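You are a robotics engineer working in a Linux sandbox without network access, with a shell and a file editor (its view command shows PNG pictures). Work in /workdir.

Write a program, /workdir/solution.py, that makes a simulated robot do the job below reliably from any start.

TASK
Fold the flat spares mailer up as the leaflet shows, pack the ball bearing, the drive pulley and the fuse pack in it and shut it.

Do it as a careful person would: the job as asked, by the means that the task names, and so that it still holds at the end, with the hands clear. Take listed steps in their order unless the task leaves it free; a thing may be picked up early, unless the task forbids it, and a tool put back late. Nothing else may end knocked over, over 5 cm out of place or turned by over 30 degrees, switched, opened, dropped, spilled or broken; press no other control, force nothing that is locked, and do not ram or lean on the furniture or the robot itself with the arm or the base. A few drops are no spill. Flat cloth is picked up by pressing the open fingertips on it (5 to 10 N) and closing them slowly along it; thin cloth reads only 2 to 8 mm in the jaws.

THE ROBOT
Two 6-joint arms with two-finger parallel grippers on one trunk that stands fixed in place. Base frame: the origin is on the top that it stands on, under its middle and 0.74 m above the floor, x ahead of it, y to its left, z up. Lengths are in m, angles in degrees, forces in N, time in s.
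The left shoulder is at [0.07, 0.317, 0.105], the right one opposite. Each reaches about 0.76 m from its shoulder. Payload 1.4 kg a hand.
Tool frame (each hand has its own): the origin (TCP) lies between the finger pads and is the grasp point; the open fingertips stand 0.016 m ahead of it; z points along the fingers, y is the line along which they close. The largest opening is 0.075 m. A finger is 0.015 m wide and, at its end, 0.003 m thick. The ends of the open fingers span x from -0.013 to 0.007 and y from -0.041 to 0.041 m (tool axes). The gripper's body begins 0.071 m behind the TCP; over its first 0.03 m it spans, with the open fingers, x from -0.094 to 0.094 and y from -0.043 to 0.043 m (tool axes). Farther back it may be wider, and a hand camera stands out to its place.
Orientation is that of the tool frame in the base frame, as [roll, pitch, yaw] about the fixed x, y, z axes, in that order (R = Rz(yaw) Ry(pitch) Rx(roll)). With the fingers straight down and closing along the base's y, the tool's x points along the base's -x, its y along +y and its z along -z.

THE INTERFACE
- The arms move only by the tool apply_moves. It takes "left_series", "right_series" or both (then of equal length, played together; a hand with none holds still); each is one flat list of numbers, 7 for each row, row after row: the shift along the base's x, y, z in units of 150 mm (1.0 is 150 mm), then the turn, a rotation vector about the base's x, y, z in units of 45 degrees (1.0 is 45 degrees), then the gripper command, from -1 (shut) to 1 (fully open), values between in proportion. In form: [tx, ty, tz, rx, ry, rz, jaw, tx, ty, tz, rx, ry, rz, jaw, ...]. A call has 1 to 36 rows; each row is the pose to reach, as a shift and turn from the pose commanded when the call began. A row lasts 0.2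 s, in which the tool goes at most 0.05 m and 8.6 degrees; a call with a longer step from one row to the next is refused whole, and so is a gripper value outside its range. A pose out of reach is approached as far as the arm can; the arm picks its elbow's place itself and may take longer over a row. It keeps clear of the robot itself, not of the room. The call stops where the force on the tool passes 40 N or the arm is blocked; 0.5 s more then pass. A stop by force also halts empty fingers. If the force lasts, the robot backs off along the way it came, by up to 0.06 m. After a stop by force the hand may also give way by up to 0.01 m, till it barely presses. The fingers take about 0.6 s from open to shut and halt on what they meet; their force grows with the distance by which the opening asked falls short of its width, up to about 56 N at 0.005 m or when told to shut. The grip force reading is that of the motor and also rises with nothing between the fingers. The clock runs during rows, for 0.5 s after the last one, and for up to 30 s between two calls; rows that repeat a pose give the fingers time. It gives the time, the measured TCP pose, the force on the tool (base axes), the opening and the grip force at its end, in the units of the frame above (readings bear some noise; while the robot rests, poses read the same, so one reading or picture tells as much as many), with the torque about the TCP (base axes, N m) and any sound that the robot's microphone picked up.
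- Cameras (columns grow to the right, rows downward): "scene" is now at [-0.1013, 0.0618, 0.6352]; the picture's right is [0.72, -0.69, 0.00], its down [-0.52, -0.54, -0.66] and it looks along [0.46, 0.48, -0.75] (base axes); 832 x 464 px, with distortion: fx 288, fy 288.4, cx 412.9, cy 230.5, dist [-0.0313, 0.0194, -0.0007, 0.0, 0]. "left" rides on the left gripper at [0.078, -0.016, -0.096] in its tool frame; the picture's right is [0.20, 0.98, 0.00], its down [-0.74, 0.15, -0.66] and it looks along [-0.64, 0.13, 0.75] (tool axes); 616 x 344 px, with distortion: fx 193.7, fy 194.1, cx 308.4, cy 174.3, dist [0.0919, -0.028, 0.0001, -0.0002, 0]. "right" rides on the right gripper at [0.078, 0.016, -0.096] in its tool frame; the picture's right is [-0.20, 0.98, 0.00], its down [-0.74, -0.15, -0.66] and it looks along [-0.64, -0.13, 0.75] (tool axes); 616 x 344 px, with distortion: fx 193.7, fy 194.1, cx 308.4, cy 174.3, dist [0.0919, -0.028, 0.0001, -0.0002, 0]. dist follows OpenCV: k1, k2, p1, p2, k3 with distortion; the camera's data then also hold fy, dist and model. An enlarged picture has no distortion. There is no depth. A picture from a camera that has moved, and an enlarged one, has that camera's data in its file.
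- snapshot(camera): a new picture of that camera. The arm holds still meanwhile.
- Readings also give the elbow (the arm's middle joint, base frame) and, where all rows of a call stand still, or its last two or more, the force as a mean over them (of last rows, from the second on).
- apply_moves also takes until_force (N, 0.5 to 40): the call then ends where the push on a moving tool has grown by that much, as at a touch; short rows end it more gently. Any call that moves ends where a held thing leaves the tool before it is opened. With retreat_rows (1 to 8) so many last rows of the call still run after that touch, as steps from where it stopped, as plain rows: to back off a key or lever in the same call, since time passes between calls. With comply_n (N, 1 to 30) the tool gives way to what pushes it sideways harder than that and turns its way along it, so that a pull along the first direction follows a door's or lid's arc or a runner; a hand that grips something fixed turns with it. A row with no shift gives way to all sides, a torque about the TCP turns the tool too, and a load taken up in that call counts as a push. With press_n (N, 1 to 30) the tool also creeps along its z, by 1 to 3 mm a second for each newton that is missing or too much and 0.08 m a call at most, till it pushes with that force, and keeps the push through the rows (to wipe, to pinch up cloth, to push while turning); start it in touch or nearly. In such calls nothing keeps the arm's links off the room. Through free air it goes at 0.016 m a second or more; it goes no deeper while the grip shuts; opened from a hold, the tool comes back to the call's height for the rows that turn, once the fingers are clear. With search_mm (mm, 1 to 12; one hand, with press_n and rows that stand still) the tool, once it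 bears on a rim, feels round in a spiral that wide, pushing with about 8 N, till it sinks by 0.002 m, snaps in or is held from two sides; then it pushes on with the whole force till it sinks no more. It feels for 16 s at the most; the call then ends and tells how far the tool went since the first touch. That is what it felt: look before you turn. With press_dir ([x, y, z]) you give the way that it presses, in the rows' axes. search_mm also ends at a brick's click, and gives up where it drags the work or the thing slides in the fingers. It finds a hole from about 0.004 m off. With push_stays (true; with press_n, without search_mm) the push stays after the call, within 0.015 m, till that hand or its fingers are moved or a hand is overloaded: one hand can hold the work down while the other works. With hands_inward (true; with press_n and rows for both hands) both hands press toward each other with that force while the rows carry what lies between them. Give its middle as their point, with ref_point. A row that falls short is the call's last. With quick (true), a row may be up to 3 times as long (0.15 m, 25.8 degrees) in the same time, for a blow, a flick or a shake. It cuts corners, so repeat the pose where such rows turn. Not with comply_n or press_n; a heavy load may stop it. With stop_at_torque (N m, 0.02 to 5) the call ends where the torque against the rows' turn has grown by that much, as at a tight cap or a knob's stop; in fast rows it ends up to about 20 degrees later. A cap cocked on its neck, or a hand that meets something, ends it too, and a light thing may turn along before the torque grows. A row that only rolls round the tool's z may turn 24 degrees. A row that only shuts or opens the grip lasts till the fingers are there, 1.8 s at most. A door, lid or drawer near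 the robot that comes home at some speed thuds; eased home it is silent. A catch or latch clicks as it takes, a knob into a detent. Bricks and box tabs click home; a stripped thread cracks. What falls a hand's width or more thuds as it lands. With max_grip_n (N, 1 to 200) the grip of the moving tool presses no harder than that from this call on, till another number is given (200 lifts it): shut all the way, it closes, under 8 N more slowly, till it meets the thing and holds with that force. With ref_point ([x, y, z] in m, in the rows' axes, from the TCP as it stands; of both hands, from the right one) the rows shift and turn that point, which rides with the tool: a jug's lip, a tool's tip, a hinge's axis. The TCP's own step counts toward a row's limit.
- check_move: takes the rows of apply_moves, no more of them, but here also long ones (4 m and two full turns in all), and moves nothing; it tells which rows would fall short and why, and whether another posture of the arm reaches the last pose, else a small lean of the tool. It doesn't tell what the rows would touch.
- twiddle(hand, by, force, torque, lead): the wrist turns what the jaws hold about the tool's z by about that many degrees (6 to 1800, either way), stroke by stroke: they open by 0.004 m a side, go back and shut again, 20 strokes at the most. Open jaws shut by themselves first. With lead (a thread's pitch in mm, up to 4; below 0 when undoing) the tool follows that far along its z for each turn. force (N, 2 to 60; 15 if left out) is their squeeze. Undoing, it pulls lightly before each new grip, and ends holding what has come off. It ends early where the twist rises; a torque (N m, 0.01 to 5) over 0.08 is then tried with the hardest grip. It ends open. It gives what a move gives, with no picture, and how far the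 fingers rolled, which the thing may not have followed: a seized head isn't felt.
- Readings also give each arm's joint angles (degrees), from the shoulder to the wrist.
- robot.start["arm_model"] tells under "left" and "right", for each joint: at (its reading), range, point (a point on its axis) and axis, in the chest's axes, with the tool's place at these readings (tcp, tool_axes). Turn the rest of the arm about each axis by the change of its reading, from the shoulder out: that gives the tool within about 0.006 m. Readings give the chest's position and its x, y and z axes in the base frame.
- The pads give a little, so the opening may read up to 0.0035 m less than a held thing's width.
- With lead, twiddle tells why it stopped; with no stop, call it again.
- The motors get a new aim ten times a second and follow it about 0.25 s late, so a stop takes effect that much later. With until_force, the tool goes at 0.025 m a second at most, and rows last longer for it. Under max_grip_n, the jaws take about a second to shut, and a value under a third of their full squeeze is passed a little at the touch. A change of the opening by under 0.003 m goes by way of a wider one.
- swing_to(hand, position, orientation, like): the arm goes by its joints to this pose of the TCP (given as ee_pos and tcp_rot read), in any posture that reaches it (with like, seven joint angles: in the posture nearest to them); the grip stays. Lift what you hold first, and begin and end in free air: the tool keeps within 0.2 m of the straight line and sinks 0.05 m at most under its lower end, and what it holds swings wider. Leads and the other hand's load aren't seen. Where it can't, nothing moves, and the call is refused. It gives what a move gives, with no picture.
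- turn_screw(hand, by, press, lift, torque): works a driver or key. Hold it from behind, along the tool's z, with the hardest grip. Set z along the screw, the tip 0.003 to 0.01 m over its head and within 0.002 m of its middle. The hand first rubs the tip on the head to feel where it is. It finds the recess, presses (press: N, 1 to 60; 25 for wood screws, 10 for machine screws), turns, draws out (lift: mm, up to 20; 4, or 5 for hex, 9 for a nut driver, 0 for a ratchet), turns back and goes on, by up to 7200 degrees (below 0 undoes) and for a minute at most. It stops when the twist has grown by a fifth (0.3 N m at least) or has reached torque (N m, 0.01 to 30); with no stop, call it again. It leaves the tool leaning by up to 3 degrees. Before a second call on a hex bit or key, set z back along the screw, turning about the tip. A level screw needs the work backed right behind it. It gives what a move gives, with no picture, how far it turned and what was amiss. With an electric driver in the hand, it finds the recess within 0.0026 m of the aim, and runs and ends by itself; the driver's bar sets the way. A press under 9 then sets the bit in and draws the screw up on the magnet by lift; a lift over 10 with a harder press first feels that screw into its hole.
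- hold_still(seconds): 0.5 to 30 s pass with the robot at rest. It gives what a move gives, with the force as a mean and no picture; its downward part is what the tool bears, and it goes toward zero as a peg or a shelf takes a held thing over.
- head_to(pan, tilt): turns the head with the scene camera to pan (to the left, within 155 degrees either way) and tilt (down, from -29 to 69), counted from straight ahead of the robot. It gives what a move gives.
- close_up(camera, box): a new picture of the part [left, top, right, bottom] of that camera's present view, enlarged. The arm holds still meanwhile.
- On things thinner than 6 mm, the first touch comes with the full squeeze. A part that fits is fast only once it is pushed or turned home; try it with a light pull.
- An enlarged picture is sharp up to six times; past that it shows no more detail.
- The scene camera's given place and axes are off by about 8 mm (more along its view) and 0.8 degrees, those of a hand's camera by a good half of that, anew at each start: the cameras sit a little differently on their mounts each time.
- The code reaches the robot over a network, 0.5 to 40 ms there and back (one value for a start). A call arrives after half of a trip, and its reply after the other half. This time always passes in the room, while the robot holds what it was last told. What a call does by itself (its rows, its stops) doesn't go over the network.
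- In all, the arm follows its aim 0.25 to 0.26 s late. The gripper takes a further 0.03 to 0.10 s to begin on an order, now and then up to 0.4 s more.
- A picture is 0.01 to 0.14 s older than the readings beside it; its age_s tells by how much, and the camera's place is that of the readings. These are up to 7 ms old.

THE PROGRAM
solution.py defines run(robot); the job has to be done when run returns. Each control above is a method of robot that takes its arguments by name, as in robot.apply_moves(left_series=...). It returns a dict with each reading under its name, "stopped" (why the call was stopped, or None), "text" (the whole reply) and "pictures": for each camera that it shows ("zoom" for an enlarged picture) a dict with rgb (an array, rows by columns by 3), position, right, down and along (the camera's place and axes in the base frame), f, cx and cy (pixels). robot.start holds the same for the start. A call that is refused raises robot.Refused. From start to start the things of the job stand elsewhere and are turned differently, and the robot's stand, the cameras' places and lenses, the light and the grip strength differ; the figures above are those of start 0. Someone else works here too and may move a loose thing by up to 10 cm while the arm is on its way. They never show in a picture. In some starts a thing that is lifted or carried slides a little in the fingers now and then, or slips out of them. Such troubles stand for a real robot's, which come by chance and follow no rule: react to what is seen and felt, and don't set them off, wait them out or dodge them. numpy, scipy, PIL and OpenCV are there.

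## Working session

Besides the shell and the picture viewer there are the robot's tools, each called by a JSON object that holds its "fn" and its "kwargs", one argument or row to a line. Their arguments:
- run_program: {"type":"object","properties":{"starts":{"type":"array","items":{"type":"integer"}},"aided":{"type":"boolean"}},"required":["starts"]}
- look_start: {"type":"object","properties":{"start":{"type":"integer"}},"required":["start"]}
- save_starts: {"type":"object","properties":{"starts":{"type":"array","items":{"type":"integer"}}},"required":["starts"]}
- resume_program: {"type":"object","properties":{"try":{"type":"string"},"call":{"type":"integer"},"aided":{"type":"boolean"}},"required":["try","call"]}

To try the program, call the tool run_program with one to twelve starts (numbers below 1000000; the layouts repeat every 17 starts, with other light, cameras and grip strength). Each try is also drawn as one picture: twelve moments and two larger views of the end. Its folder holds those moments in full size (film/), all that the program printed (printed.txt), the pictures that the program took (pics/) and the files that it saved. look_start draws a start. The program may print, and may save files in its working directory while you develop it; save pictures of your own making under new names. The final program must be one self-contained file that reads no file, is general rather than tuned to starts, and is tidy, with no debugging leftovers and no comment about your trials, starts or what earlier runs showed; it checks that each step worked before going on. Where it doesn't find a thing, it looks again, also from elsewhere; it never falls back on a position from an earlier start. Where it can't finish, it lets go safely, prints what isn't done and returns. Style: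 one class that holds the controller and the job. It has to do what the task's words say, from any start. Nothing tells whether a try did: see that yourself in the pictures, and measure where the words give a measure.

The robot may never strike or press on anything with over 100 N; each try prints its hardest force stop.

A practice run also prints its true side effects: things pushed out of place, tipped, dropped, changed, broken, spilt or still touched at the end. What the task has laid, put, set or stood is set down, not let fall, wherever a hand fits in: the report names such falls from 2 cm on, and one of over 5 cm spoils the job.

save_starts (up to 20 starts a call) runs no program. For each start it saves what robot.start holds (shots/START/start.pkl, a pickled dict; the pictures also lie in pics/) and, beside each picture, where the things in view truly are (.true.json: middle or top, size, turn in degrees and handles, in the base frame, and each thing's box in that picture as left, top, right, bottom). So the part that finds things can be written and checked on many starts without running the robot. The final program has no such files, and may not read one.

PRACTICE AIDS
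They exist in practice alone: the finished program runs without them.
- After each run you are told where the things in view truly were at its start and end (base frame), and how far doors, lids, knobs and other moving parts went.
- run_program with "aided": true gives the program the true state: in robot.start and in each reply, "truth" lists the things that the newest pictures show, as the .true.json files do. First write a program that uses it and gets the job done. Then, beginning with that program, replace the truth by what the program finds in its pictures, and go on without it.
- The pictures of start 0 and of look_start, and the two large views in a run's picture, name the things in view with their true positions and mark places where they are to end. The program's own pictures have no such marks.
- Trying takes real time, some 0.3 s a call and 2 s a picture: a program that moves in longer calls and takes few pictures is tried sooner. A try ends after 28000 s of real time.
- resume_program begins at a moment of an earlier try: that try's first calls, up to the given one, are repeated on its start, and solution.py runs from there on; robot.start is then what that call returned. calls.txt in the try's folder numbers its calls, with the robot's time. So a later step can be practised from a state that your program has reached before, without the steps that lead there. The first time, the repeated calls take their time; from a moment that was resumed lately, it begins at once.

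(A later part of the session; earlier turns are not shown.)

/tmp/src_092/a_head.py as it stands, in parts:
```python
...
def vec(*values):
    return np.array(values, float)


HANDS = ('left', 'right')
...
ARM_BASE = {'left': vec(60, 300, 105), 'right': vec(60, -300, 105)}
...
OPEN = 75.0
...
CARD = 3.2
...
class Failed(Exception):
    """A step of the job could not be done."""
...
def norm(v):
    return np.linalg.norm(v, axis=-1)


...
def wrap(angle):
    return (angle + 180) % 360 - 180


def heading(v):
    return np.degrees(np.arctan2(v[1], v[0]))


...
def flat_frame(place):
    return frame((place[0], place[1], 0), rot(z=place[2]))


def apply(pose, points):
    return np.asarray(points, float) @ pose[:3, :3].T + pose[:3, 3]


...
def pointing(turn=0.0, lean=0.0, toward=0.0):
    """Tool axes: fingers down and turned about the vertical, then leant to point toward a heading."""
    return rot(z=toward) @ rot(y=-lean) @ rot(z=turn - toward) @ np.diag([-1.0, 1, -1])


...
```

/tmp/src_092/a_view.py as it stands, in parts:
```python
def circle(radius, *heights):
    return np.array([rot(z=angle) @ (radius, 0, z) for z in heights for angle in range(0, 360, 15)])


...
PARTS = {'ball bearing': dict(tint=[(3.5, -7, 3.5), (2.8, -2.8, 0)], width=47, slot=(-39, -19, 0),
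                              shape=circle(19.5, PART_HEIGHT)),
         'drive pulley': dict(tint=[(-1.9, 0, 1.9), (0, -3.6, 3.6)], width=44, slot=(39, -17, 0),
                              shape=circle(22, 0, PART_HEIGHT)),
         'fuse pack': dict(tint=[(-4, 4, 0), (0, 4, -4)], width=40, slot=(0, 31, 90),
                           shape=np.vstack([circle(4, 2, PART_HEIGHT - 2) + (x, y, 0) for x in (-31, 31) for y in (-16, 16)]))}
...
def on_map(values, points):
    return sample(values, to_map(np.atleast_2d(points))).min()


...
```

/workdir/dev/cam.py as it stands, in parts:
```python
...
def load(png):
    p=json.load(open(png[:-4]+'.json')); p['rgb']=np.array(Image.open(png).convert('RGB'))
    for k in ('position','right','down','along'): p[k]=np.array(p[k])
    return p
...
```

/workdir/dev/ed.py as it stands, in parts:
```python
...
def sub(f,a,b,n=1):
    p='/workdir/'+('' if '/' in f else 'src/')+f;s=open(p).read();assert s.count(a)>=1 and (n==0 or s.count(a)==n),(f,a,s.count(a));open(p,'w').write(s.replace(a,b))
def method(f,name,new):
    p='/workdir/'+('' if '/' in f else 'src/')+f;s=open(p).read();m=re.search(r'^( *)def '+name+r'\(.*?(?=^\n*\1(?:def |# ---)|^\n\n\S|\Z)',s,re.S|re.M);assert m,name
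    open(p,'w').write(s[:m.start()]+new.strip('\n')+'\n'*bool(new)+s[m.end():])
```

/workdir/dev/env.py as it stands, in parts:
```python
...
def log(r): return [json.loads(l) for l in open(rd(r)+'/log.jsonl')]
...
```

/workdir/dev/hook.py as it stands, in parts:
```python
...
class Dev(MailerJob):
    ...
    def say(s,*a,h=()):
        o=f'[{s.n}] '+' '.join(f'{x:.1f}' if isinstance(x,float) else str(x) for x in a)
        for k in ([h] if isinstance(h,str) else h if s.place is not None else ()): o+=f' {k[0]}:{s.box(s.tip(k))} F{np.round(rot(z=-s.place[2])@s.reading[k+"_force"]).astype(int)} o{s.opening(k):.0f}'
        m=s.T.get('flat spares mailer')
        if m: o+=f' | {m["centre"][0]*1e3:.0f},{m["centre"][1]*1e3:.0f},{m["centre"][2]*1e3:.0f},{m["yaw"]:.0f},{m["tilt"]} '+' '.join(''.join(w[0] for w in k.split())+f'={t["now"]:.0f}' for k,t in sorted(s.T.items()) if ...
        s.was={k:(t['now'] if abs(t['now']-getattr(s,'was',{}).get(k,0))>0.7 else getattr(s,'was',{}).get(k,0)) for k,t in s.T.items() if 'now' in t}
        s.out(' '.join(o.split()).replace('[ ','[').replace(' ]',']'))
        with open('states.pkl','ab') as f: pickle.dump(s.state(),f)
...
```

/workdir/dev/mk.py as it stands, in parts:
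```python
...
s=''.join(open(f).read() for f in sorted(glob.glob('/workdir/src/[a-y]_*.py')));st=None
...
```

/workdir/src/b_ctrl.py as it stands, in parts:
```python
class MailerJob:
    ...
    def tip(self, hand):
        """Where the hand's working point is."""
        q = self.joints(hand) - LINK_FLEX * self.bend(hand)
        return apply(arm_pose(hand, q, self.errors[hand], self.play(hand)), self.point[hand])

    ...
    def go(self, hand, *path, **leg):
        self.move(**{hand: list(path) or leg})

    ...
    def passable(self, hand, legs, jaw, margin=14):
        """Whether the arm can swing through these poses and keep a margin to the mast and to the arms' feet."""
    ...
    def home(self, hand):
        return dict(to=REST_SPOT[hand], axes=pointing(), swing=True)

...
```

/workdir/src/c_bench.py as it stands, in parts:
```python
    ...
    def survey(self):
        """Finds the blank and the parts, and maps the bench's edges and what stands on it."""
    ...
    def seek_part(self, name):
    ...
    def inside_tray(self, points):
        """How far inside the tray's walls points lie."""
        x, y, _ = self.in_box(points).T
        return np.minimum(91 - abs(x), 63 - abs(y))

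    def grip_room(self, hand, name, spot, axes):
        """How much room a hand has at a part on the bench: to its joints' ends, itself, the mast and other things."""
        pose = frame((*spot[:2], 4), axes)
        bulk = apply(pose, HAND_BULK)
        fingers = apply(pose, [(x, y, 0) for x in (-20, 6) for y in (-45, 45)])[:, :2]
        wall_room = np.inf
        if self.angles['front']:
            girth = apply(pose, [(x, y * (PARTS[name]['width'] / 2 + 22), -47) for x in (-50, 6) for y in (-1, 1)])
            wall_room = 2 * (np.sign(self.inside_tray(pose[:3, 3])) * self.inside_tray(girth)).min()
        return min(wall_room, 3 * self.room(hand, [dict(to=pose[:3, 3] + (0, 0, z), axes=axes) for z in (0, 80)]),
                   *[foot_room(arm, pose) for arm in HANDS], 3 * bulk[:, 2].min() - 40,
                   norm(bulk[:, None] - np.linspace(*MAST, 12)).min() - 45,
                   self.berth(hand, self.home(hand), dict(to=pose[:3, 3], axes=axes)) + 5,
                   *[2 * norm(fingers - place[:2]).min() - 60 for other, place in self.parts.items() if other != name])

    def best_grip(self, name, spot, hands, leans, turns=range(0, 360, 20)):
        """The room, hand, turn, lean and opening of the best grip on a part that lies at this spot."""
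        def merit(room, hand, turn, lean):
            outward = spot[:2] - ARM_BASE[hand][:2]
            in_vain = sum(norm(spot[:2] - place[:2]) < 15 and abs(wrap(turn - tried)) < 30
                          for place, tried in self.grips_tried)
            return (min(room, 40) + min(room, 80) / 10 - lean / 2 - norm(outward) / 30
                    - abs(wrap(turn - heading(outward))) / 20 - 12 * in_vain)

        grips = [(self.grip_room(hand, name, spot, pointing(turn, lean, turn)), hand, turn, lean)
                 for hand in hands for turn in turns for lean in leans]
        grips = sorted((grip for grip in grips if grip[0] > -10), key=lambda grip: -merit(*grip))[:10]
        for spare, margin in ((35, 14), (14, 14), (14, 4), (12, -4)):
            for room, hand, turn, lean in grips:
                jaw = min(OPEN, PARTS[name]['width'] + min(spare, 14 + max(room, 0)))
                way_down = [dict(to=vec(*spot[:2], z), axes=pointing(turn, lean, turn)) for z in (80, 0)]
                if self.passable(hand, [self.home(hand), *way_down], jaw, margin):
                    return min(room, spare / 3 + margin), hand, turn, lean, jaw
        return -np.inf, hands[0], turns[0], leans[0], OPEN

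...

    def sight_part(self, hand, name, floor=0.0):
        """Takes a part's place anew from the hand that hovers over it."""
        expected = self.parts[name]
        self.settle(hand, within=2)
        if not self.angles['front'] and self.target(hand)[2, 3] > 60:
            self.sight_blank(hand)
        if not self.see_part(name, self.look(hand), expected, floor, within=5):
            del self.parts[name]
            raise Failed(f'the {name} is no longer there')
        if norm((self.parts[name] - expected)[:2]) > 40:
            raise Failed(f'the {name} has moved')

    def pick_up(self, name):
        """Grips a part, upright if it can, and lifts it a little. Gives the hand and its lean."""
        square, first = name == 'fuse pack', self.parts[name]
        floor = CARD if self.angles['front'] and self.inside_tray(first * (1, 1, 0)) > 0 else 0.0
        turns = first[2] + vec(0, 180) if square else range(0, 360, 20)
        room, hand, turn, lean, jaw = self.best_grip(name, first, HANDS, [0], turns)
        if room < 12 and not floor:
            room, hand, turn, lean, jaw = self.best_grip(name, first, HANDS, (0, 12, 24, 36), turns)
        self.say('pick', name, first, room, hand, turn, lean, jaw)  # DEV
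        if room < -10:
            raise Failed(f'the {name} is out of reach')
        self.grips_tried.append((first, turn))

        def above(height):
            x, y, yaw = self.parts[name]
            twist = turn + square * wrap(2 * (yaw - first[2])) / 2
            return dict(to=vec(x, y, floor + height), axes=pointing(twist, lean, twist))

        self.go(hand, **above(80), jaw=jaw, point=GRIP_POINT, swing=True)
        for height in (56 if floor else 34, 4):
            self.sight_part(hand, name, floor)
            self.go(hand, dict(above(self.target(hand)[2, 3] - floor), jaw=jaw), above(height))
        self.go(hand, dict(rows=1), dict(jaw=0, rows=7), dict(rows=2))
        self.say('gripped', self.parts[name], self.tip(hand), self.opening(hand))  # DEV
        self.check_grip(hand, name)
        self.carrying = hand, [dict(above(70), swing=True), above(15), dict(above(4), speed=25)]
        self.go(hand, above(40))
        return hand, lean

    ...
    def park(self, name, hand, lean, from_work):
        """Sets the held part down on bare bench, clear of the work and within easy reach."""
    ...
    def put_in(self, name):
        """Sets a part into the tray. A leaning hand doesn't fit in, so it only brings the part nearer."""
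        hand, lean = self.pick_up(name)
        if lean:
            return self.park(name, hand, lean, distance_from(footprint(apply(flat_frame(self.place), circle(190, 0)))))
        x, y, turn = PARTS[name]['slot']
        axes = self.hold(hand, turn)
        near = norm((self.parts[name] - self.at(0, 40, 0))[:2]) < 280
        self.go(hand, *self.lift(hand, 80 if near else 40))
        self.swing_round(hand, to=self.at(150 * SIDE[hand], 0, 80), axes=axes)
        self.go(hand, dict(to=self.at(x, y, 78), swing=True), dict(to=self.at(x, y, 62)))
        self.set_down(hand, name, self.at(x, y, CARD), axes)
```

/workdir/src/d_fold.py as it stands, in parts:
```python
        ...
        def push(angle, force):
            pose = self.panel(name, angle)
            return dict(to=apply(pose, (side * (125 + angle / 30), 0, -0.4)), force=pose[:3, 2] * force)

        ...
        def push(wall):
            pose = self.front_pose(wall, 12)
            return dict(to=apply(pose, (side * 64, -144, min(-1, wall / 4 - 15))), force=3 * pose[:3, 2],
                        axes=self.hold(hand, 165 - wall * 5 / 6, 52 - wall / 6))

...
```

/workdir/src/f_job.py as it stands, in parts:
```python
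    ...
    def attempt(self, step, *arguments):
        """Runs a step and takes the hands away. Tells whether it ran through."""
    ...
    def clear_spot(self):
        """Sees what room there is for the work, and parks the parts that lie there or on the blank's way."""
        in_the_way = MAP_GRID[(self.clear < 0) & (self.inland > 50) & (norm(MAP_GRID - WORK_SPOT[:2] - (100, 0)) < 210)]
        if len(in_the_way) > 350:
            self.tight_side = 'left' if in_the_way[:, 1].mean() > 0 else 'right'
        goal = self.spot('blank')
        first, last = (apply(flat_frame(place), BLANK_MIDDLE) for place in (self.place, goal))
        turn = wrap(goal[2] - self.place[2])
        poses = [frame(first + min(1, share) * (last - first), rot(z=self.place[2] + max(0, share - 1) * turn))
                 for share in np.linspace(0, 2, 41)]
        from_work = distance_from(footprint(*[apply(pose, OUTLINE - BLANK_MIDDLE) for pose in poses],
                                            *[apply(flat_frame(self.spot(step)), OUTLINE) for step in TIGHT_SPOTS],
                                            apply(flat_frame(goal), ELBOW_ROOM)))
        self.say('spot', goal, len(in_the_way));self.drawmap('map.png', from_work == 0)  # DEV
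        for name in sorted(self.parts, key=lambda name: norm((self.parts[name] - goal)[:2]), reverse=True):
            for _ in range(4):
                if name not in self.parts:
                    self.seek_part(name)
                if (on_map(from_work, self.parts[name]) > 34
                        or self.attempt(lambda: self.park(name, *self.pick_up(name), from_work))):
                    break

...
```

```bash
cd /workdir && cat src/a_view.py && cat dev/ed.py dev/env.py && ls runs | tail -20 && cat runs/097*/printed.txt | head -60
```

```text
def circle(radius, *heights):
    return np.array([rot(z=angle) @ (radius, 0, z) for z in heights for angle in range(0, 360, 15)])


MAST = vec(0, 0, 0), vec(-110, 0, 400)
HAND_BULK = [(94, 0, -110), (6, 52, -90), (6, -52, -90), (-94, 52, -90), (-94, -52, -90), (-44, 0, -240)]
# Where the hands come down to the bench while they fold, in the box frame.
ELBOW_ROOM = np.array([(x, y, 0) for x, y in ((290, -35), (290, 115), (-290, 115), (-290, -35), (-140, -60), (-140, -170),
                                              (150, -170), (150, -60))])
PART_HEIGHT = 18.0
# For each part: two sums of log red, green and blue that both pass 1 on its colour, the
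# coloured shape, its width in the jaws, and its place and the hand's turn in the box.
PARTS = {'ball bearing': dict(tint=[(3.5, -7, 3.5), (2.8, -2.8, 0)], width=47, slot=(-39, -19, 0),
                              shape=circle(19.5, PART_HEIGHT)),
         'drive pulley': dict(tint=[(-1.9, 0, 1.9), (0, -3.6, 3.6)], width=44, slot=(39, -17, 0),
                              shape=circle(22, 0, PART_HEIGHT)),
         'fuse pack': dict(tint=[(-4, 4, 0), (0, 4, -4)], width=40, slot=(0, 31, 90),
                           shape=np.vstack([circle(4, 2, PART_HEIGHT - 2) + (x, y, 0) for x in (-31, 31) for y in (-16, 16)]))}


def foot_room(hand, pose):
    """How far a hand and its camera keep from the foot of their own arm."""
    return norm((apply(pose, HAND_BULK) - ARM_BASE[hand])[:, :2]).min() - 60


def square_grid(middle, half, step):
    steps = np.arange(-half, half + 0.1, step)
    return np.stack(np.meshgrid(steps, steps), -1) + middle[:2]


def find_part(view, name, grid, floor=0.0):
    """Fits a part's outline to each blob of its colour. Gives pairs of misfit and place, the best first."""
    part, eye, top = PARTS[name], view['pose'][:3, 3], floor + PART_HEIGHT
    colour = (np.log(plan_view(view, grid, top) + 12) @ np.transpose(part['tint'])).min(-1)
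    ways, blobs, found = circle(1, 0)[:, :2].T, [], []
    for level in (0.6, 1, 1.5):
        coloured = cv2.GaussianBlur(colour, (0, 0), 0.8) > level
        joined = cv2.dilate(coloured.astype(np.uint8), np.ones((int(14 / norm(grid[0, 1] - grid[0, 0])),) * 2))
        labels = cv2.connectedComponents(joined)[1] * coloured
        blobs += [grid[window][labels[window] == i + 1] for i, window in enumerate(find_objects(labels))]
    for blob in blobs:
        extents = np.ptp(blob @ ways, axis=0)
        if extents.min() < 10 or not 24 < extents.max() < 130:
            continue

        def misfit(place):
            rays = apply(flat_frame(place), part['shape']) + (0, 0, floor) - eye
            return ((eye + rays * (top - eye[2]) / rays[:, 2:])[:, :2] @ ways).max(0) - (blob @ ways).max(0)

        fit = min((least_squares(misfit, [*blob.mean(0), yaw], loss='soft_l1', max_nfev=15) for yaw in (0, 60, 120)),
                  key=lambda fit: fit.cost)
        found.append((np.sqrt((fit.fun ** 2).mean()), fit.x))
    return sorted(found, key=lambda pair: pair[0])


def arm_shadow(view, joints):
    """The part of the map that the arms and the mast hide from the head, or stand on."""
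    rods = [(*MAST, 50)]
    for hand, q in joints.items():
        pivots, _, pose = arm_chain(hand, q)
        foot = ARM_BASE[hand] * (1, 1, 0)
        rods += [(foot - (15, 70, 0), foot - (15, -70, 0), 55), (foot, pivots[1], 60), (pivots[1], pivots[2], 60),
                 (pivots[2], pivots[3], 70), (pivots[3], pivots[4], 60), (pivots[4], apply(pose, (-44, 0, -90)), 80),
                 (pivots[4], apply(pose, (80, 0, -110)), 35), (pivots[4], pose[:3, 3], 55)]
    rays = unit(np.dstack([MAP_GRID, np.zeros(MAP_GRID.shape[:2])]) - view['pose'][:3, 3])
    hidden = np.zeros(rays.shape[:2], bool)
    for a, b, radius in rods:
        for ball in np.linspace(a, b, 9) - view['pose'][:3, 3]:
            hidden |= rays @ ball > np.sqrt(max(ball @ ball - radius ** 2, 0))
    return hidden


def footprint(*outlines):
    mask = np.zeros(MAP_GRID.shape[:2], np.uint8)
    for outline in outlines:
        cv2.fillPoly(mask, [to_map(outline)], 1)
    return mask > 0


def on_map(values, points):
    return sample(values, to_map(np.atleast_2d(points))).min()


def distance_from(mask):
    return MAP_STEP * cv2.distanceTransform((~mask).astype(np.uint8), cv2.DIST_L2, 5)


def bare_bench(plans, rim):
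    """Wide patches where any of the plans is smooth and of the colour that they show on `rim`."""
    logs = [np.log(cv2.GaussianBlur(plan, (0, 0), 1) + 12) for plan, _ in plans]
    usual = np.median(np.vstack([light[seen & rim] for light, (_, seen) in zip(logs, plans)]), 0)
    bare = np.zeros(rim.shape, bool)
    for light, (_, seen) in zip(logs, plans):
        off, slope = light - usual, np.hypot(*np.gradient(light.mean(-1)))
        bare |= seen & (np.ptp(off, axis=-1) < 0.16) & (abs(off.mean(-1)) < 0.6) & (slope < 0.035)
    _, labels, stats, _ = cv2.connectedComponentsWithStats((distance_from(~bare) > 14).astype(np.uint8))
    return bare & (distance_from((labels > 0) & (stats[labels, cv2.CC_STAT_AREA] > 500)) < 20)

import re,sys
def sub(f,a,b,n=1):
    p='/workdir/'+('' if '/' in f else 'src/')+f;s=open(p).read();assert s.count(a)>=1 and (n==0 or s.count(a)==n),(f,a,s.count(a));open(p,'w').write(s.replace(a,b))
def method(f,name,new):
    p='/workdir/'+('' if '/' in f else 'src/')+f;s=open(p).read();m=re.search(r'^( *)def '+name+r'\(.*?(?=^\n*\1(?:def |# ---)|^\n\n\S|\Z)',s,re.S|re.M);assert m,name
    open(p,'w').write(s[:m.start()]+new.strip('\n')+'\n'*bool(new)+s[m.end():])
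import pickle,json,time,sys,glob
exec(''.join(open(f).read() for f in sorted(glob.glob('/workdir/src/[a-y]_*.py'))))
np.set_printoptions(precision=1,suppress=True,linewidth=200)
def rd(r): return glob.glob(f'/workdir/runs/{r}*')[0]
def log(r): return [json.loads(l) for l in open(rd(r)+'/log.jsonl')]
def job(state):
    j=MailerJob.__new__(MailerJob);j.tight_side=None;j.grips_tried=[];j.__dict__.update(state);j.__dict__.pop('spot',0);j.say=j.note=lambda *a,**k:print(*a);return j
def view(r,n):
    v=pickle.load(open(rd(r)+f'/v{n:03d}.pkl','rb'));v['rgb']=cv2.imread(rd(r)+f'/v{n:03d}.png')[...,::-1].astype(np.float32);return v,job(v['state'])
def states(r):
    f=open(rd(r)+'/states.pkl','rb');o={}
    while f.peek(1): d=pickle.load(f);o[d['n']]=d
    return o
092_start1008
092_start1009
092_start1010
092_start1011
093_start54
094_start1012
094_start1013
094_start1014
094_start1015
094_start1016
094_start1026
094_start1029
094_start1030
094_start1031
094_start1032
094_start1033
094_start1049
095_start12
096_start3
097_start1015
ball bearing [   8.9 -179.1  248.8] [0.02, -0.173, 0.009]
  >>72 left hand out of reach, approached as far as the arm can: row 4 (row 4: the arm would meet the other arm; short by 0.008 m and 0.0 degrees)
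A step was cut short: a hand fell short of its path
[72] TROUBLE draw_out a hand fell short of its path | 160,82,2,-65,0
  >>79 left hand out of reach, approached as far as the arm can: row 5 (row 5: the arm would meet the other arm; short by 0.016 m and 1.0 degrees)
 -> [   8.8 -179.1  337. ] [0.02, -0.173, 0.009] 0
drive pulley [ -2.7 475.1 127.5] [0.002, 0.481, 0.009]
[101] draw drive pulley left 136.6 -0.9 0 [-1.3 474.3 495.] [-14.2 53.1 0.] | 160,82,2,-65,0
[102] drawn [-14.9 537.4 13.3] [2.6, -8.4, 2.1] [0.002, 0.481, 0.009] 0 | 160,82,2,-65,0
 -> [ -2.8 475.2   7.5] [0.002, 0.481, 0.009] 0
fuse pack [ 134.5 -196.   141.4] [0.145, -0.188, 0.009]
[121] draw fuse pack right 120.0 -1.0 39 [133.9 -193. -38.2] [27.5 47.6 0.] | 160,82,2,-65,0
[122] drawn [161.5 -136.3 19.2] [-4.3, -7.1, 5.4] [0.178, -0.131, 0.009] 0 | 160,82,2,-65,0
 -> [ 167.3 -137.3  141.8] [0.177, -0.129, 0.009] 0
[129] end t= 197.9 | 160,82,2,-65,0
```

```bash
cd /workdir && tail -30 runs/096*/printed.txt | cut -c1-260; sed -n 66,82p runs/097*/calls.txt | cut -c1-200; cat dev/ee.py
```

```text
66 89.1 s head_to
67 89.1 s snapshot
68 93.2 s apply_moves
69 96.8 s apply_moves
70 99.0 s head_to
71 99.1 s snapshot
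72 103.2 s apply_moves
73 104.9 s head_to
74 105.0 s snapshot
75 106.2 s check_move
76 106.3 s check_move
77 106.3 s check_move
78 106.4 s check_move
79 106.5 s check_move
80 106.5 s check_move
81 106.6 s check_move
82 106.6 s check_move
exec(open('/workdir/dev/env.py').read())
# ee.py run a b hand : raw TCP per call
print(' '.join(f"{l['n']}{l['c'][0]}:{','.join(f'{1e3*x:.0f}' for x in l['r'][sys.argv[4]+'_ee_pos'])}F{norm(vec(*l['r'][sys.argv[4]+'_force'])):.0f}" for l in log(sys.argv[1]) if int(sys.argv[2])<=l['n']<=int(sys.argv[3]) and 'left_force' in l['r']))
```

```bash
cd /workdir && python3 dev/ee.py 097 60 82 left; echo; python3 - <<'E'
exec(open('/workdir/dev/env.py').read())
for l in log('097'):
    if 66<=l['n']<=80: print(l['n'],l['c'],np.round(l['command']['left']),l['r'].get('left_tcp_rot'))
E
ls runs/095* runs/096*; head -c 2500 runs/095*/printed.txt; head -c 3000 runs/096*/*.txt
```

```text
66a:3,-176,99F11 67a:8,-178,98F10 68a:8,-178,94F3 69a:6,-177,95F10 70a:21,-176,102F5 72a:10,-183,108F13 73a:10,-184,110F9 74a:10,-184,110F10 75a:-1,-167,154F14 76a:-2,-166,156F14 77a:-2,-166,156F14 78s:-2,-166,157F13 79a:40,-158,151F13 80a:40,-158,152F13 81s:40,-158,152F12 82a:246,299,131F6

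66 apply_moves [  1. -10. 115.  74.  -0.  -1.] [-173.8, 20.0, 136.1]
67 apply_moves [-97.  39.  58.  64.  13. -51.] [-174.0, 20.4, 136.5]
68 apply_moves [-96.  40.  58.  64.  13. -49.] [-174.0, 19.5, 136.3]
69 apply_moves [-96.  40.  60.  64.  11. -49.] [-174.2, 19.8, 135.9]
70 apply_moves [-97.  38.  61.  64.  12. -49.] [-174.5, 19.0, 135.9]
71 snapshot [-94.  37.  57.  68.  11. -47.] None
72 apply_moves [-94.  37.  57.  68.  11. -47.] [-173.8, 19.8, 136.1]
73 apply_moves [-96.  41.  53.  69.  11. -49.] [-173.7, 19.9, 136.2]
74 apply_moves [-96.  41.  53.  69.  11. -49.] [-173.7, 19.9, 136.1]
75 apply_moves [-96.  41.  53.  69.  11. -49.] [-174.8, 20.1, 136.2]
76 apply_moves [-98.  41.  40.  82.  13. -51.] [-174.9, 20.0, 136.2]
77 apply_moves [-98.  41.  40.  82.  13. -51.] [-174.9, 20.0, 136.2]
78 swing_to [-98.  41.  40.  82.  13. -51.] [-174.9, 20.1, 136.2]
79 apply_moves [-98.  41.  40.  82.  13. -51.] [-176.7, 18.4, 138.4]
80 apply_moves [-93.  40.  44.  82.  12. -49.] [-176.5, 18.3, 138.2]
runs/095_start12:
calls.txt
film
film.png
log.jsonl
pics
printed.txt
say.txt
solution.py
states.pkl

runs/096_start3:
calls.txt
film
film.png
log.jsonl
pics
printed.txt
probe.pkl
say.txt
solution.py
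states.pkl
inner l j60 z 4 l 0  131   .   .   .   . 177 136 132   .   .   .   .
inner l j60 z11 l 0  132   .   .   .   . 177 139 132   .   .   .   .
inner l j60 z 4 l24  133   .   .   .   .   . 156 136 140   .   . 152
inner l j 0 z17 l 0  135   .   .   .   . 177 142 132   .   .   . 131
inner l j 0 z17 l24  133   .   .   .   .   . 156 140 146   .   . 160
inner r j60 z 4 l 0  132 136   .   .   .   . 138 167   .   .   .   .
inner r j60 z11 l 0  133 139   .   .   .   . 140 167   .   .   .   .
inner r j60 z 4 l24  138 131 133   .   . 136 160   .   .   .   .   .
inner r j 0 z17 l 0  136 142   . 171   .   . 143 167   .   .   . 129
inner r j 0 z17 l24  143 138 140   .   . 148 160   .   .   .   .   .
outer r j60 z 4 l 0  465   .   .   .   . 434 439 434 418 465 436 460
outer r j60 z11 l 0  462 476   .   .   . 434 439 435 412 463 436 458
outer r j60 z 4 l24  460   .   .   .   .   . 441 467 449   . 460 472
outer r j 0 z17 l 0  460 472   .   .   . 434 439 434 410 462 436 456
outer r j 0 z17 l24  456   .   .   .   .   . 441 458 449   . 453 465
front l j60 z 4 l 0    .   .   .   .   .   .   .   .   .   .   .   .
front l j60 z11 l 0    .   .   .   .   .   .   .   .   .   .   .   .
front l j60 z 4 l24    .   .   .   .   .   .   .   .   .   .   .   .
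front l j 0 z17 l 0    .   .   .   .   .   .   .   .   .   .   .   .
front l j 0 z17 l24    .   .   .   .   .   .   .   .   .   .   .   .
front r j60 z 4 l 0  132 207 196 160 171 194   .   .   . 190 169 160
front r j60 z11 l 0  132 205 194 158 168 196   .   .   . 192 169 160
front r j60 z 4 l24  160   . 207 179 169   .   .   .   .   . 169 179
front r j 0 z17 l 0  132 203 192 154 168 196   .   .   . 192 169 160
front r j 0 z17 l24  162   . 209 181 169   .   .   .   .   . 168 181
Traceback (most recent call last):
  File "solution.py", line 1952, in run
    s.say('end t=',s.reading['clock'])
    ~~~~~^^^^^^^^^^^^^^^^^^^^^^^^^^^^^
  File "solution.py", line 1947, in say
    with open('states.pkl','ab') as f: pickle.dump(s.state(),f)
                                       ~~~~~~~~~~~^^^^^^^^^^^^^
AttributeError: Can't get local object 'main.<locals>.<lambda>'
==> runs/096_start3/calls.txt <==
1 2.6 s apply_moves
2 3.3 s swing_to
3 5.9 s apply_moves
4 6.6 s swing_to
5 6.6 s check_move
6 6.7 s check_move
7 6.7 s check_move
8 6.7 s check_move
9 6.7 s check_move
10 6.8 s check_move
11 6.8 s check_move
12 6.8 s check_move
13 6.8 s check_move
14 6.9 s check_move
15 6.9 s check_move
16 6.9 s check_move
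17 7.0 s check_move
18 7.0 s check_move
19 7.0 s check_move
20 7.0 s check_move
21 7.0 s check_move
22 7.1 s check_move
23 7.1 s check_move
24 7.1 s check_move
25 7.2 s check_move
26 7.2 s check_move
27 7.2 s check_move
28 7.2 s check_move
29 7.3 s check_move
30 7.3 s check_move
31 7.3 s check_move
32 7.3 s check_move
33 7.4 s check_move
34 7.4 s check_move
35 7.4 s check_move
36 7.4 s check_move
37 7.5 s check_move
38 7.5 s check_move
39 7.5 s check_move
40 7.5 s check_move
41 7.5 s check_move
42 7.6 s check_move
43 7.6 s check_move
44 7.6 s check_move
45 7.7 s check_move
46 7.7 s check_move
47 7.7 s check_move
48 7.8 s check_move
49 7.8 s check_move
50 7.8 s check_move
51 7.8 s check_move
52 7.8 s check_move
53 7.9 s check_move
54 7.9 s check_move
55 7.9 s check_move
56 8.0 s check_move
57 8.0 s check_move
58 8.0 s check_move
59 8.0 s check_move
60 8.1 s check_move
61 8.1 s check_move
62 8.1 s check_move
63 8.1 s check_move
64 8.2 s check_move
65 8.2 s check_move
66 8.2 s check_move
67 8.2 s check_move
68 8.2 s check_move
69 8.3 s check_move
70 8.3 s check_move
71 8.3 s check_move
72 8.4 s check_move
73 8.4 s check_move
74 8.4 s check_move
75 8.4 s check_move
76 8.5 s check_move
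77 8.5 s check_move
78 8.5 s check_move
79 8.5 s check_move
80 8.6 s check_move
81 8.6 s check_move
82 8.6 s check_move
83 8.6 s check_move
84 8.7 s check_move
85 8.7 s check_move
86 8.7 s check_move
87 8.7 s check_move
88 8.8 s check_move
89 8.8 s check_move
90 8.8 s check_move
91 8.8 s check_move
92 8.8 s check_move
93 8.9 s check_move
94 8.9 s check_move
95 8.9 s check_move
96 8.9 s check_move
97 9.0 s check_move
98 9.0 s check_move
99 9.0 s check_move
100 9.1 s check_move
101 9.1 s check_move
102 9.1 s check_move
103 9.1 s check_move
104 9.2 s check_move
105 9.2 s check_move
106 9.2 s check_move
107 9.2 s check_move
108 9.3 s check_move
109 9.3 s check_move
110 9.3 s check_move
111 9.3 s check_move
112 9.4 s check_move
113 9.4 s check_move
114 9.4 s check_move
115 9.4 s check_move
116 9.5 s check_move
117 9.5 s check_move
118 9.5 s check_move
119 9.5 s check_move
120 9.6 s check_move
121 9.6 s check_move
122 9.6 s check_move
123 9.6 s check_move
124 9.7 s check_move
125 9.7 s check_move
126 9.7 s check_move
127 9.7 s check_move
128 9.8 s check_move
129 9.8 s check_move
130 9.8 s check_move
131 9.8 s check_move
132 9.8 s check_move
133 9.9 s check_move
134 9.9 s check_move
135 9.9 s check_move
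136 10.0 s check_move
137 10.0 s check_move
138 10.0 s check_move
139 10.0 s check_move
140 10.1 s check_move
141 10.1 s check_move
142 10.1 s check_move
143 10.1 s check_move
144 10.2 s check_move
145 10.2 s check_move
146 10.2 s check_move
147 10.2 s check_move
148 10.3 s 
==> runs/096_start3/printed.txt <==

==> runs/096_start3/say.txt <==
[4] end t= 6.6 | 251,-16,2,106,0
```

```bash
cd /workdir && sed -n '/^def main/,$p' runs/096_start3/solution.py | head -30 | cut -c1-220; python3 - <<'E'
import pickle,numpy as np
d=pickle.load(open('/workdir/runs/096_start3/probe.pkl','rb'))
print(type(d),len(d));print(d[0] if isinstance(d,list) else list(d.items())[0])
E
```

```text
def main(s):
    s.rest();out=[]
    rng=np.random.default_rng(0)
    def text(h,p,ax,jaw):
        legs=[dict(to=vec(p[0],p[1],z),axes=ax) for z in (80,p[2])]
        if s.room(h,legs)<1: return None
        stops=[s.command[h]]+[s.solve(h,l['to'],l['axes']) for l in legs]
        rows=[(q,jaw) for a,b in zip(stops,stops[1:]) for q in np.linspace(a,b,11)[1:]]
        return s.robot.check_move(**{h+'_series':s.series(h,rows)})['text']
    while len(out)<3500:
        h=HANDS[int(rng.random()<.7)];p=vec(rng.uniform(-80,180),rng.uniform(-260,-60) if rng.random()<.8 else rng.uniform(-480,-260),4)
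        turn,lean,jaw=rng.uniform(0,360),rng.choice([0,0,12,24,36,-12,-24]),rng.choice([0,60,75])
        t=text(h,p,pointing(turn,lean,turn),jaw)
        if t is not None: out.append((h,p,turn,lean,jaw,t))
    pickle.dump(out,open('probe.pkl','wb'))

FIRST=0
QUIET=True
STATE=None
<class 'list'> 3500
('right', array([  21.11957023, -115.70233196,    4.        ]), 189.1275560912613, np.int64(12), np.int64(0), 'right hand would fall short: row 10, 11, 12, 13, 14, 15, 16, 17, 18, 19, 20 (row 10: joint 6 at its end (1 is at the shoulder); short by 0.017 m and 137.0 degrees; another posture of the arm reaches the last pose)')
```

```bash
cd /workdir && python3 - <<'E'
exec(open('/workdir/dev/env.py').read())
import matplotlib
E
python3 - <<'E'
exec(open('/workdir/dev/env.py').read())
d=pickle.load(open('/workdir/runs/096_start3/probe.pkl','rb'))
im=np.full((1000,900,3),255,np.uint8)
P=lambda p:(int(60+(p[0]+80)*3),int(20+(-p[1]-40)*3))
for h,p,turn,lean,jaw,t in d:
    if p[1]<-330: continue
    ok='fall short' not in t
    ax=pointing(turn,lean,turn)
    if ok:
        cv2.circle(im,P(p),3,(0,150,0) if h=='right' else (200,100,0),-1)
        for f in (-39,39): cv2.circle(im,P(p+f*ax[:,1]),2,(150,220,150) if h=='right' else (250,200,150),1)
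    elif 'meet' in t: cv2.circle(im,P(p),1,(0,0,255),-1)
cv2.circle(im,P((10,-180)),70,(0,0,0),2)
for y in range(-300,-50,50): cv2.putText(im,str(y),(0,P((0,y))[1]),0,.5,(0,0,0))
for x in range(-50,200,50): cv2.putText(im,str(x),(P((x,0))[0],990),0,.5,(0,0,0))
cv2.imwrite('/tmp/p.png',im)
E
```

```text
Traceback (most recent call last):
  File "<stdin>", line 2, in <module>
ModuleNotFoundError: No module named 'matplotlib'
```

View /tmp/p.png

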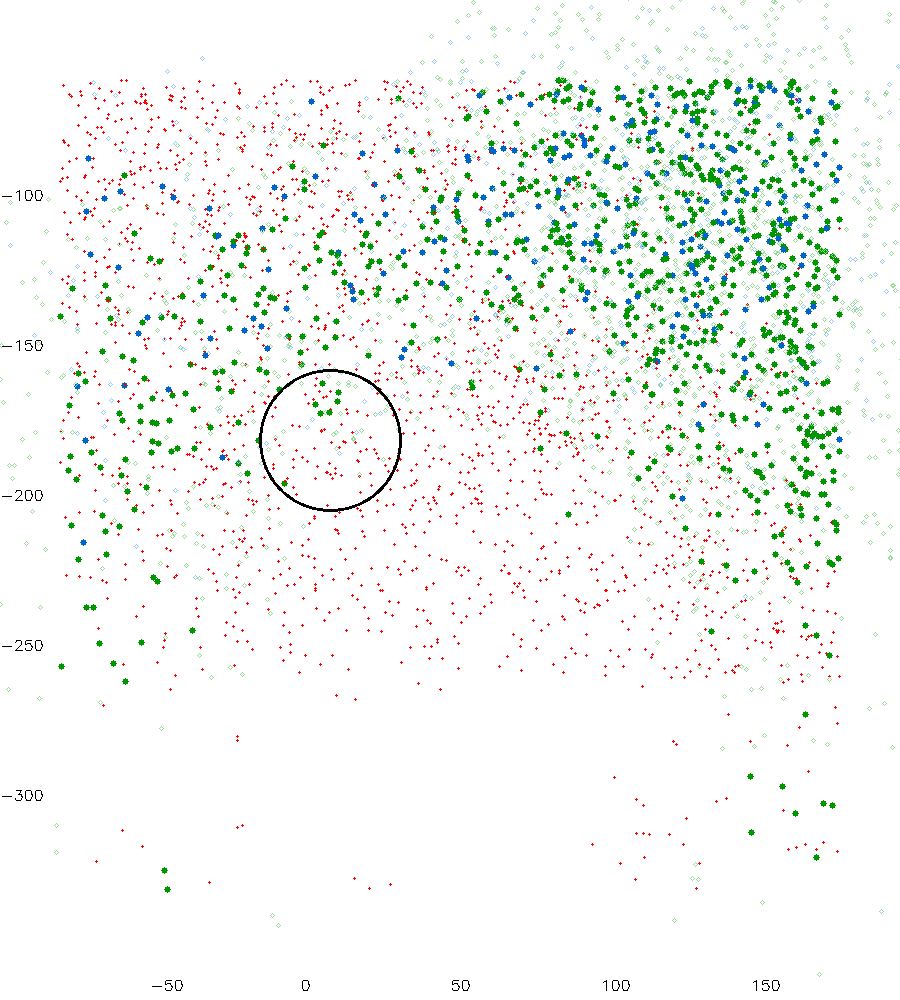

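```bash
cd /workdir && python3 - <<'E'
exec(open('/workdir/dev/ed.py').read())
method('c_bench.py','draw_out','''
    def plan_grip(self, name):
        """The hand, turn, lean and opening to take a part with, upright if it can be. None if there is no way."""
        spot = self.parts[name]
        turns = spot[2] + vec(0, 180) if name == 'fuse pack' else range(0, 360, 20)
        room, *grip = self.best_grip(name, spot, HANDS, [0], turns)
        if room < 12 and not self.floor(name):
            room, *grip = self.best_grip(name, spot, HANDS, (0, 12, 24, 36), turns)
        self.say('pick', name, spot, room, *grip)  # DEV
        return grip if room > -10 else None

    def nudge_part(self, name):
        """Pushes a part that no grip can get at toward open bench, with one fingertip."""
        def openness(way):
            spot = first + 55 * way
            reach = min(norm((spot - base)[:2]) for base in ARM_BASE.values())
            return min(reach - 165, 500 - reach, norm(spot) - 100, on_map(self.inland, spot) - 30,
                       on_map(self.clear, spot) - 50)

        def stroke(way, axes, finger):
            middle, body = self.parts[name] * (1, 1, 0), apply(flat_frame(self.parts[name]), PARTS[name]['shape'])
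            start = middle - way * (((middle - body) @ way).max() + 11 + 7 * abs(way @ axes[:, 0])) + (0, 0, 7)
            return [dict(to=to, axes=axes, point=vec(0, finger, 0)) for to in (start + (0, 0, 70), start, start + 65 * way)]

        def merit(hand, way, axes, finger):
            centre = stroke(way, axes, finger)[1]['to'] - finger * axes[:, 1]
            room = self.grip_room(hand, name, centre, axes)
            if room < -10 or (finger and norm((centre - finger * axes[:, 1] - first)[:2]) < 36):
                return -np.inf
            return openness(way) + min(room, 40) / 2 + 8 * abs(way @ axes[:, 1]) - norm(centre - ARM_BASE[hand]) / 30

        first = self.parts[name] * (1, 1, 0)
        pushes = [(hand, way, pointing(turn, lean, turn), finger) for hand in HANDS for turn in range(0, 360, 20)
                  for way in sorted(circle(1, 0), key=openness)[-9:] for lean, finger in ((0, 39), (0, -39), (30, 0))]
        pushes = sorted(((merit(*push), *push) for push in pushes), key=lambda push: -push[0])[:80]
        for worth, hand, way, axes, finger in pushes:
            if worth > -np.inf and self.passable(hand, [self.home(hand), *stroke(way, axes, finger)], OPEN, 8):
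                break
        else:
            raise Failed(f'no finger gets to the {name}')
        self.say('nudge', name, worth, hand, heading(way), heading(-axes[:, 0]), axes[2, 2], finger)  # DEV
        self.go(hand, **stroke(way, axes, finger)[0], jaw=OPEN if finger else 0, swing=True)
        self.sight_part(hand, name)
        over, beside, end = stroke(way, axes, finger)
        self.say('from', self.parts[name], beside['to'])  # DEV
        del self.parts[name]
        self.go(hand, dict(over, jaw=OPEN if finger else 0), beside, dict(end, speed=35), dict(to=end['to'] - 8 * way))
        self.say('nudged', self.tip(hand), self.reading[hand + '_force'])  # DEV
''')
sub('c_bench.py','''    def grip_room(self''','''    def floor(self, name):
        """The height of what a part lies on."""
        return CARD if self.angles['front'] and self.inside_tray(self.parts[name] * (1, 1, 0)) > 0 else 0.0

    def grip_room(self''')
sub('c_bench.py','''        square, first = name == 'fuse pack', self.parts[name]
        floor = CARD if self.angles['front'] and self.inside_tray(first * (1, 1, 0)) > 0 else 0.0
        turns = first[2] + vec(0, 180) if square else range(0, 360, 20)
        room, hand, turn, lean, jaw = self.best_grip(name, first, HANDS, [0], turns)
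        if room < 12 and not floor:
            room, hand, turn, lean, jaw = self.best_grip(name, first, HANDS, (0, 12, 24, 36), turns)
        self.say('pick', name, first, room, hand, turn, lean, jaw)  # DEV
        if room < -10:
            raise Failed(f'the {name} is out of reach')
        self.grips_tried.append((first, turn))
''','''        square, first, floor = name == 'fuse pack', self.parts[name], self.floor(name)
        grip = self.plan_grip(name)
        if not floor and (not grip or len(self.turns_tried(first)) > 2):
            self.grips_tried.clear()
            self.nudge_part(name)
            raise Failed(f'the {name} had to be pushed into the open first')
        if not grip:
            raise Failed(f'the {name} is out of reach')
        hand, turn, lean, jaw = grip
        self.grips_tried.append((first, turn))
''')
sub('c_bench.py','''            in_vain = sum(norm(spot[:2] - place[:2]) < 15 and abs(wrap(turn - tried)) < 30
                          for place, tried in self.grips_tried)
''','''            in_vain = sum(abs(wrap(turn - tried)) < 30 for tried in self.turns_tried(spot))
''')
sub('c_bench.py','''    def best_grip(self''','''    def turns_tried(self, spot):
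        return [turn for place, turn in self.grips_tried if norm(spot[:2] - place[:2]) < 15]

    def best_grip(self''')
E
grep -n "def best_grip" -A22 src/c_bench.py; git -C /workdir status 2>/dev/null | head -3; diff <(cat /tmp/src_092/c_bench.py) src/c_bench.py | head -150 | grep '^<' 
```

```text
108:    def best_grip(self, name, spot, hands, leans, turns=range(0, 360, 20)):
109-        """The room, hand, turn, lean and opening of the best grip on a part that lies at this spot."""
110-        def merit(room, hand, turn, lean):
111-            outward = spot[:2] - ARM_BASE[hand][:2]
112-            in_vain = sum(abs(wrap(turn - tried)) < 30 for tried in self.turns_tried(spot))
113-            return (min(room, 40) + min(room, 80) / 10 - lean / 2 - norm(outward) / 30
114-                    - abs(wrap(turn - heading(outward))) / 20 - 12 * in_vain)
115-
116-        grips = [(self.grip_room(hand, name, spot, pointing(turn, lean, turn)), hand, turn, lean)
117-                 for hand in hands for turn in turns for lean in leans]
118-        grips = sorted((grip for grip in grips if grip[0] > -10), key=lambda grip: -merit(*grip))[:10]
119-        for spare, margin in ((35, 14), (14, 14), (14, 4), (12, -4)):
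120-            for room, hand, turn, lean in grips:
121-                jaw = min(OPEN, PARTS[name]['width'] + min(spare, 14 + max(room, 0)))
122-                way_down = [dict(to=vec(*spot[:2], z), axes=pointing(turn, lean, turn)) for z in (80, 0)]
123-                if self.passable(hand, [self.home(hand), *way_down], jaw, margin):
124-                    return min(room, spare / 3 + margin), hand, turn, lean, jaw
125-        return -np.inf, hands[0], turns[0], leans[0], OPEN
126-
127-    def plan_grip(self, name):
128-        """The hand, turn, lean and opening to take a part with, upright if it can be. None if there is no way."""
129-        spot = self.parts[name]
130-        turns = spot[2] + vec(0, 180) if name == 'fuse pack' else range(0, 360, 20)
<                    foot_room(hand, pose), norm(bulk[:, None] - np.linspace(*MAST, 12)).min() - 45,
<             in_vain = sum(norm(spot[:2] - place[:2]) < 15 and abs(wrap(turn - tried)) < 30
<                           for place, tried in self.grips_tried)
<         square, first = name == 'fuse pack', self.parts[name]
<         floor = CARD if self.angles['front'] and self.inside_tray(first * (1, 1, 0)) > 0 else 0.0
<         turns = first[2] + vec(0, 180) if square else range(0, 360, 20)
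<         room, hand, turn, lean, jaw = self.best_grip(name, first, HANDS, [0], turns)
<         if room < 12 and not floor:
<             room, hand, turn, lean, jaw = self.best_grip(name, first, HANDS, (0, 12, 24, 36), turns)
<         self.say('pick', name, first, room, hand, turn, lean, jaw)  # DEV
<         if room < -10:
<             self.settle(hand, within=2)
<             if not self.angles['front'] and height > 4:
<                 self.sight_blank(hand)
<             if not self.see_part(name, self.look(hand), first, floor, within=5):
<                 del self.parts[name]
<                 raise Failed(f'the {name} is no longer there')
<             if norm((self.parts[name] - first)[:2]) > 40:
<                 raise Failed(f'the {name} has moved')
```

```bash
cd /workdir && python3 - <<'E'
exec(open('/workdir/dev/ed.py').read())
sub('c_bench.py','''key=lambda grip: -merit(*grip))[:10]
        for spare, margin in ((35, 14), (14, 14), (14, 4), (12, -4)):
            for room, hand, turn, lean in grips:
''','''key=lambda grip: -merit(*grip))
        for spare, margin, count in ((35, 14, 10), (14, 14, 10), (14, 4, 30), (12, 0, 60)):
            for room, hand, turn, lean in grips[:count]:
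''')
sub('c_bench.py','''    def turns_tried(self, spot):
        return [turn for place, turn in self.grips_tried if norm(spot[:2] - place[:2]) < 15]
''','''    def in_vain(self, spot, turn=None):
        """How often a hand has gone for a part at this spot already, if given with about this turn."""
        return sum(norm(spot[:2] - place[:2]) < 15 and (turn is None or abs(wrap(turn - tried)) < 30)
                   for place, tried in self.grips_tried)
''')
sub('c_bench.py','''            in_vain = sum(abs(wrap(turn - tried)) < 30 for tried in self.turns_tried(spot))
''','')
sub('c_bench.py','- 12 * in_vain)','- 12 * self.in_vain(spot, turn))')
method('c_bench.py','nudge_part','''
    def nudge_part(self, name):
        """Pushes a part toward open bench with one fingertip. Tells whether there was a way to."""
        def openness(way):
            spot = first + 55 * way
            reach = min(norm((spot - base)[:2]) for base in ARM_BASE.values())
            return min(reach - 165, 500 - reach, norm(spot) - 100, on_map(self.inland, spot) - 30,
                       on_map(self.clear, spot) - 50, -self.inside_tray(spot) - 50)

        def stroke(way, turn, lean, finger):
            axes, middle = pointing(turn, lean, turn), self.parts[name] * (1, 1, 0)
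            body = apply(flat_frame(self.parts[name]), PARTS[name]['shape'])
            start = middle - way * (((middle - body) @ way).max() + 11 + 7 * abs(way @ axes[:, 0])) + (0, 0, 7)
            return [dict(to=to, axes=axes, point=vec(0, finger, 0)) for to in (start + (0, 0, 70), start, start + 65 * way)]

        def merit(hand, way, turn, lean, finger):
            beside = stroke(way, turn, lean, finger)[1]
            across = beside['axes'][:, 1]
            room = self.grip_room(hand, name, beside['to'] - finger * across, beside['axes'])
            if room < -10 or norm((beside['to'] - 2 * finger * across - first)[:2]) < 30:
                return -np.inf
            return (openness(way) + min(room, 40) / 2 + 8 * abs(way @ across) - norm(first - ARM_BASE[hand]) / 30
                    - 12 * self.in_vain(first, turn))

        first = self.parts[name] * (1, 1, 0)
        pushes = [(hand, way, turn, lean, finger) for way in sorted(circle(1, 0), key=openness)[-9:] for hand in HANDS
                  for turn in range(0, 360, 20) for lean, finger in ((0, 39), (0, -39), (30, 0))]
        merits = np.array([merit(*push) for push in pushes])
        for best in np.argsort(-merits)[:min(80, np.isfinite(merits).sum())]:
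            hand, way, turn, lean, finger = pushes[best]
            if self.passable(hand, [self.home(hand), *stroke(way, turn, lean, finger)], OPEN, 8):
                break
        else:
            return False
        self.say('nudge', name, merits[best], merits.max(), hand, heading(way), turn, lean, finger)  # DEV
        self.grips_tried.append((first, turn))
        jaw = OPEN if finger else 0
        self.go(hand, **stroke(way, turn, lean, finger)[0], jaw=jaw, swing=True)
        self.sight_part(hand, name)
        over, beside, end = stroke(way, turn, lean, finger)
        self.say('from', self.parts[name], beside['to'])  # DEV
        del self.parts[name]
        self.go(hand, dict(over, jaw=jaw), beside, dict(end, speed=35), dict(to=end['to'] - 8 * way))
        self.say('nudged', self.tip(hand), self.reading[hand + '_force'])  # DEV
        return True
''')
sub('c_bench.py','''    def pick_up(self, name):
        """Grips a part, upright if it can, and lifts it a little. Gives the hand and its lean."""
        square, first, floor = name == 'fuse pack', self.parts[name], self.floor(name)
        grip = self.plan_grip(name)
        if not floor and (not grip or len(self.turns_tried(first)) > 2):
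            self.grips_tried.clear()
            self.nudge_part(name)
            raise Failed(f'the {name} had to be pushed into the open first')
        if not grip:
            raise Failed(f'the {name} is out of reach')
        hand, turn, lean, jaw = grip
''','''    def pick_up(self, name, grip):
        """Grips a part and lifts it a little. Gives the hand and its lean."""
        if not grip:
            raise Failed(f'the {name} is out of reach')
        hand, turn, lean, jaw = grip
        square, first, floor = name == 'fuse pack', self.parts[name], self.floor(name)
''')
sub('c_bench.py','''        """Sets a part into the tray. A leaning hand doesn't fit in, so it only brings the part nearer."""
        hand, lean = self.pick_up(name)
''','''        """Sets a part into the tray. One that no upright hand can take is only brought within easier reach."""
        grip = self.plan_grip(name)
        if not self.floor(name) and (not grip or self.in_vain(self.parts[name]) > 2) and self.nudge_part(name):
            return
        hand, lean = self.pick_up(name, grip)
''')
sub('f_job.py','''                if (on_map(from_work, self.parts[name]) > 34
                        or self.attempt(lambda: self.park(name, *self.pick_up(name), from_work))):
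''','''                if (on_map(from_work, self.parts[name]) > 34
                        or self.attempt(lambda: self.park(name, *self.pick_up(name, self.plan_grip(name)), from_work))):
''')
sub('c_bench.py','''    def sight_part(self, hand, name, floor=0.0):
        """Takes a part's place anew from the hand that hovers over it."""
        expected = self.parts[name]
''','''    def sight_part(self, hand, name):
        """Takes a part's place anew from the hand that hovers over it."""
        expected, floor = self.parts[name], self.floor(name)
''')
sub('c_bench.py','self.sight_part(hand, name, floor)','self.sight_part(hand, name)')
E
cat > dev/x.py <<'E'
def main(s):
    s.survey()
    for name in PARTS:
        print(name,s.parts[name],s.T[name]['centre'],s.plan_grip(name))
        t=time.process_time();s.attempt(s.nudge_part,name);s.seek_part(name)
        print(' ->',s.parts[name],s.T[name]['centre'],s.T[name]['tilt'],time.process_time()-t,s.plan_grip(name))
E
python3 dev/mk.py dev/x.py; grep -n "def in_box" -A3 src/*.py
```

```text
src/c_blank.py:7:    def in_box(self, point):
src/c_blank.py-8-        return apply(np.linalg.inv(flat_frame(self.place)), point)
src/c_blank.py-9-
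src/c_blank.py-10-    def toward(self, x, y, z):
```

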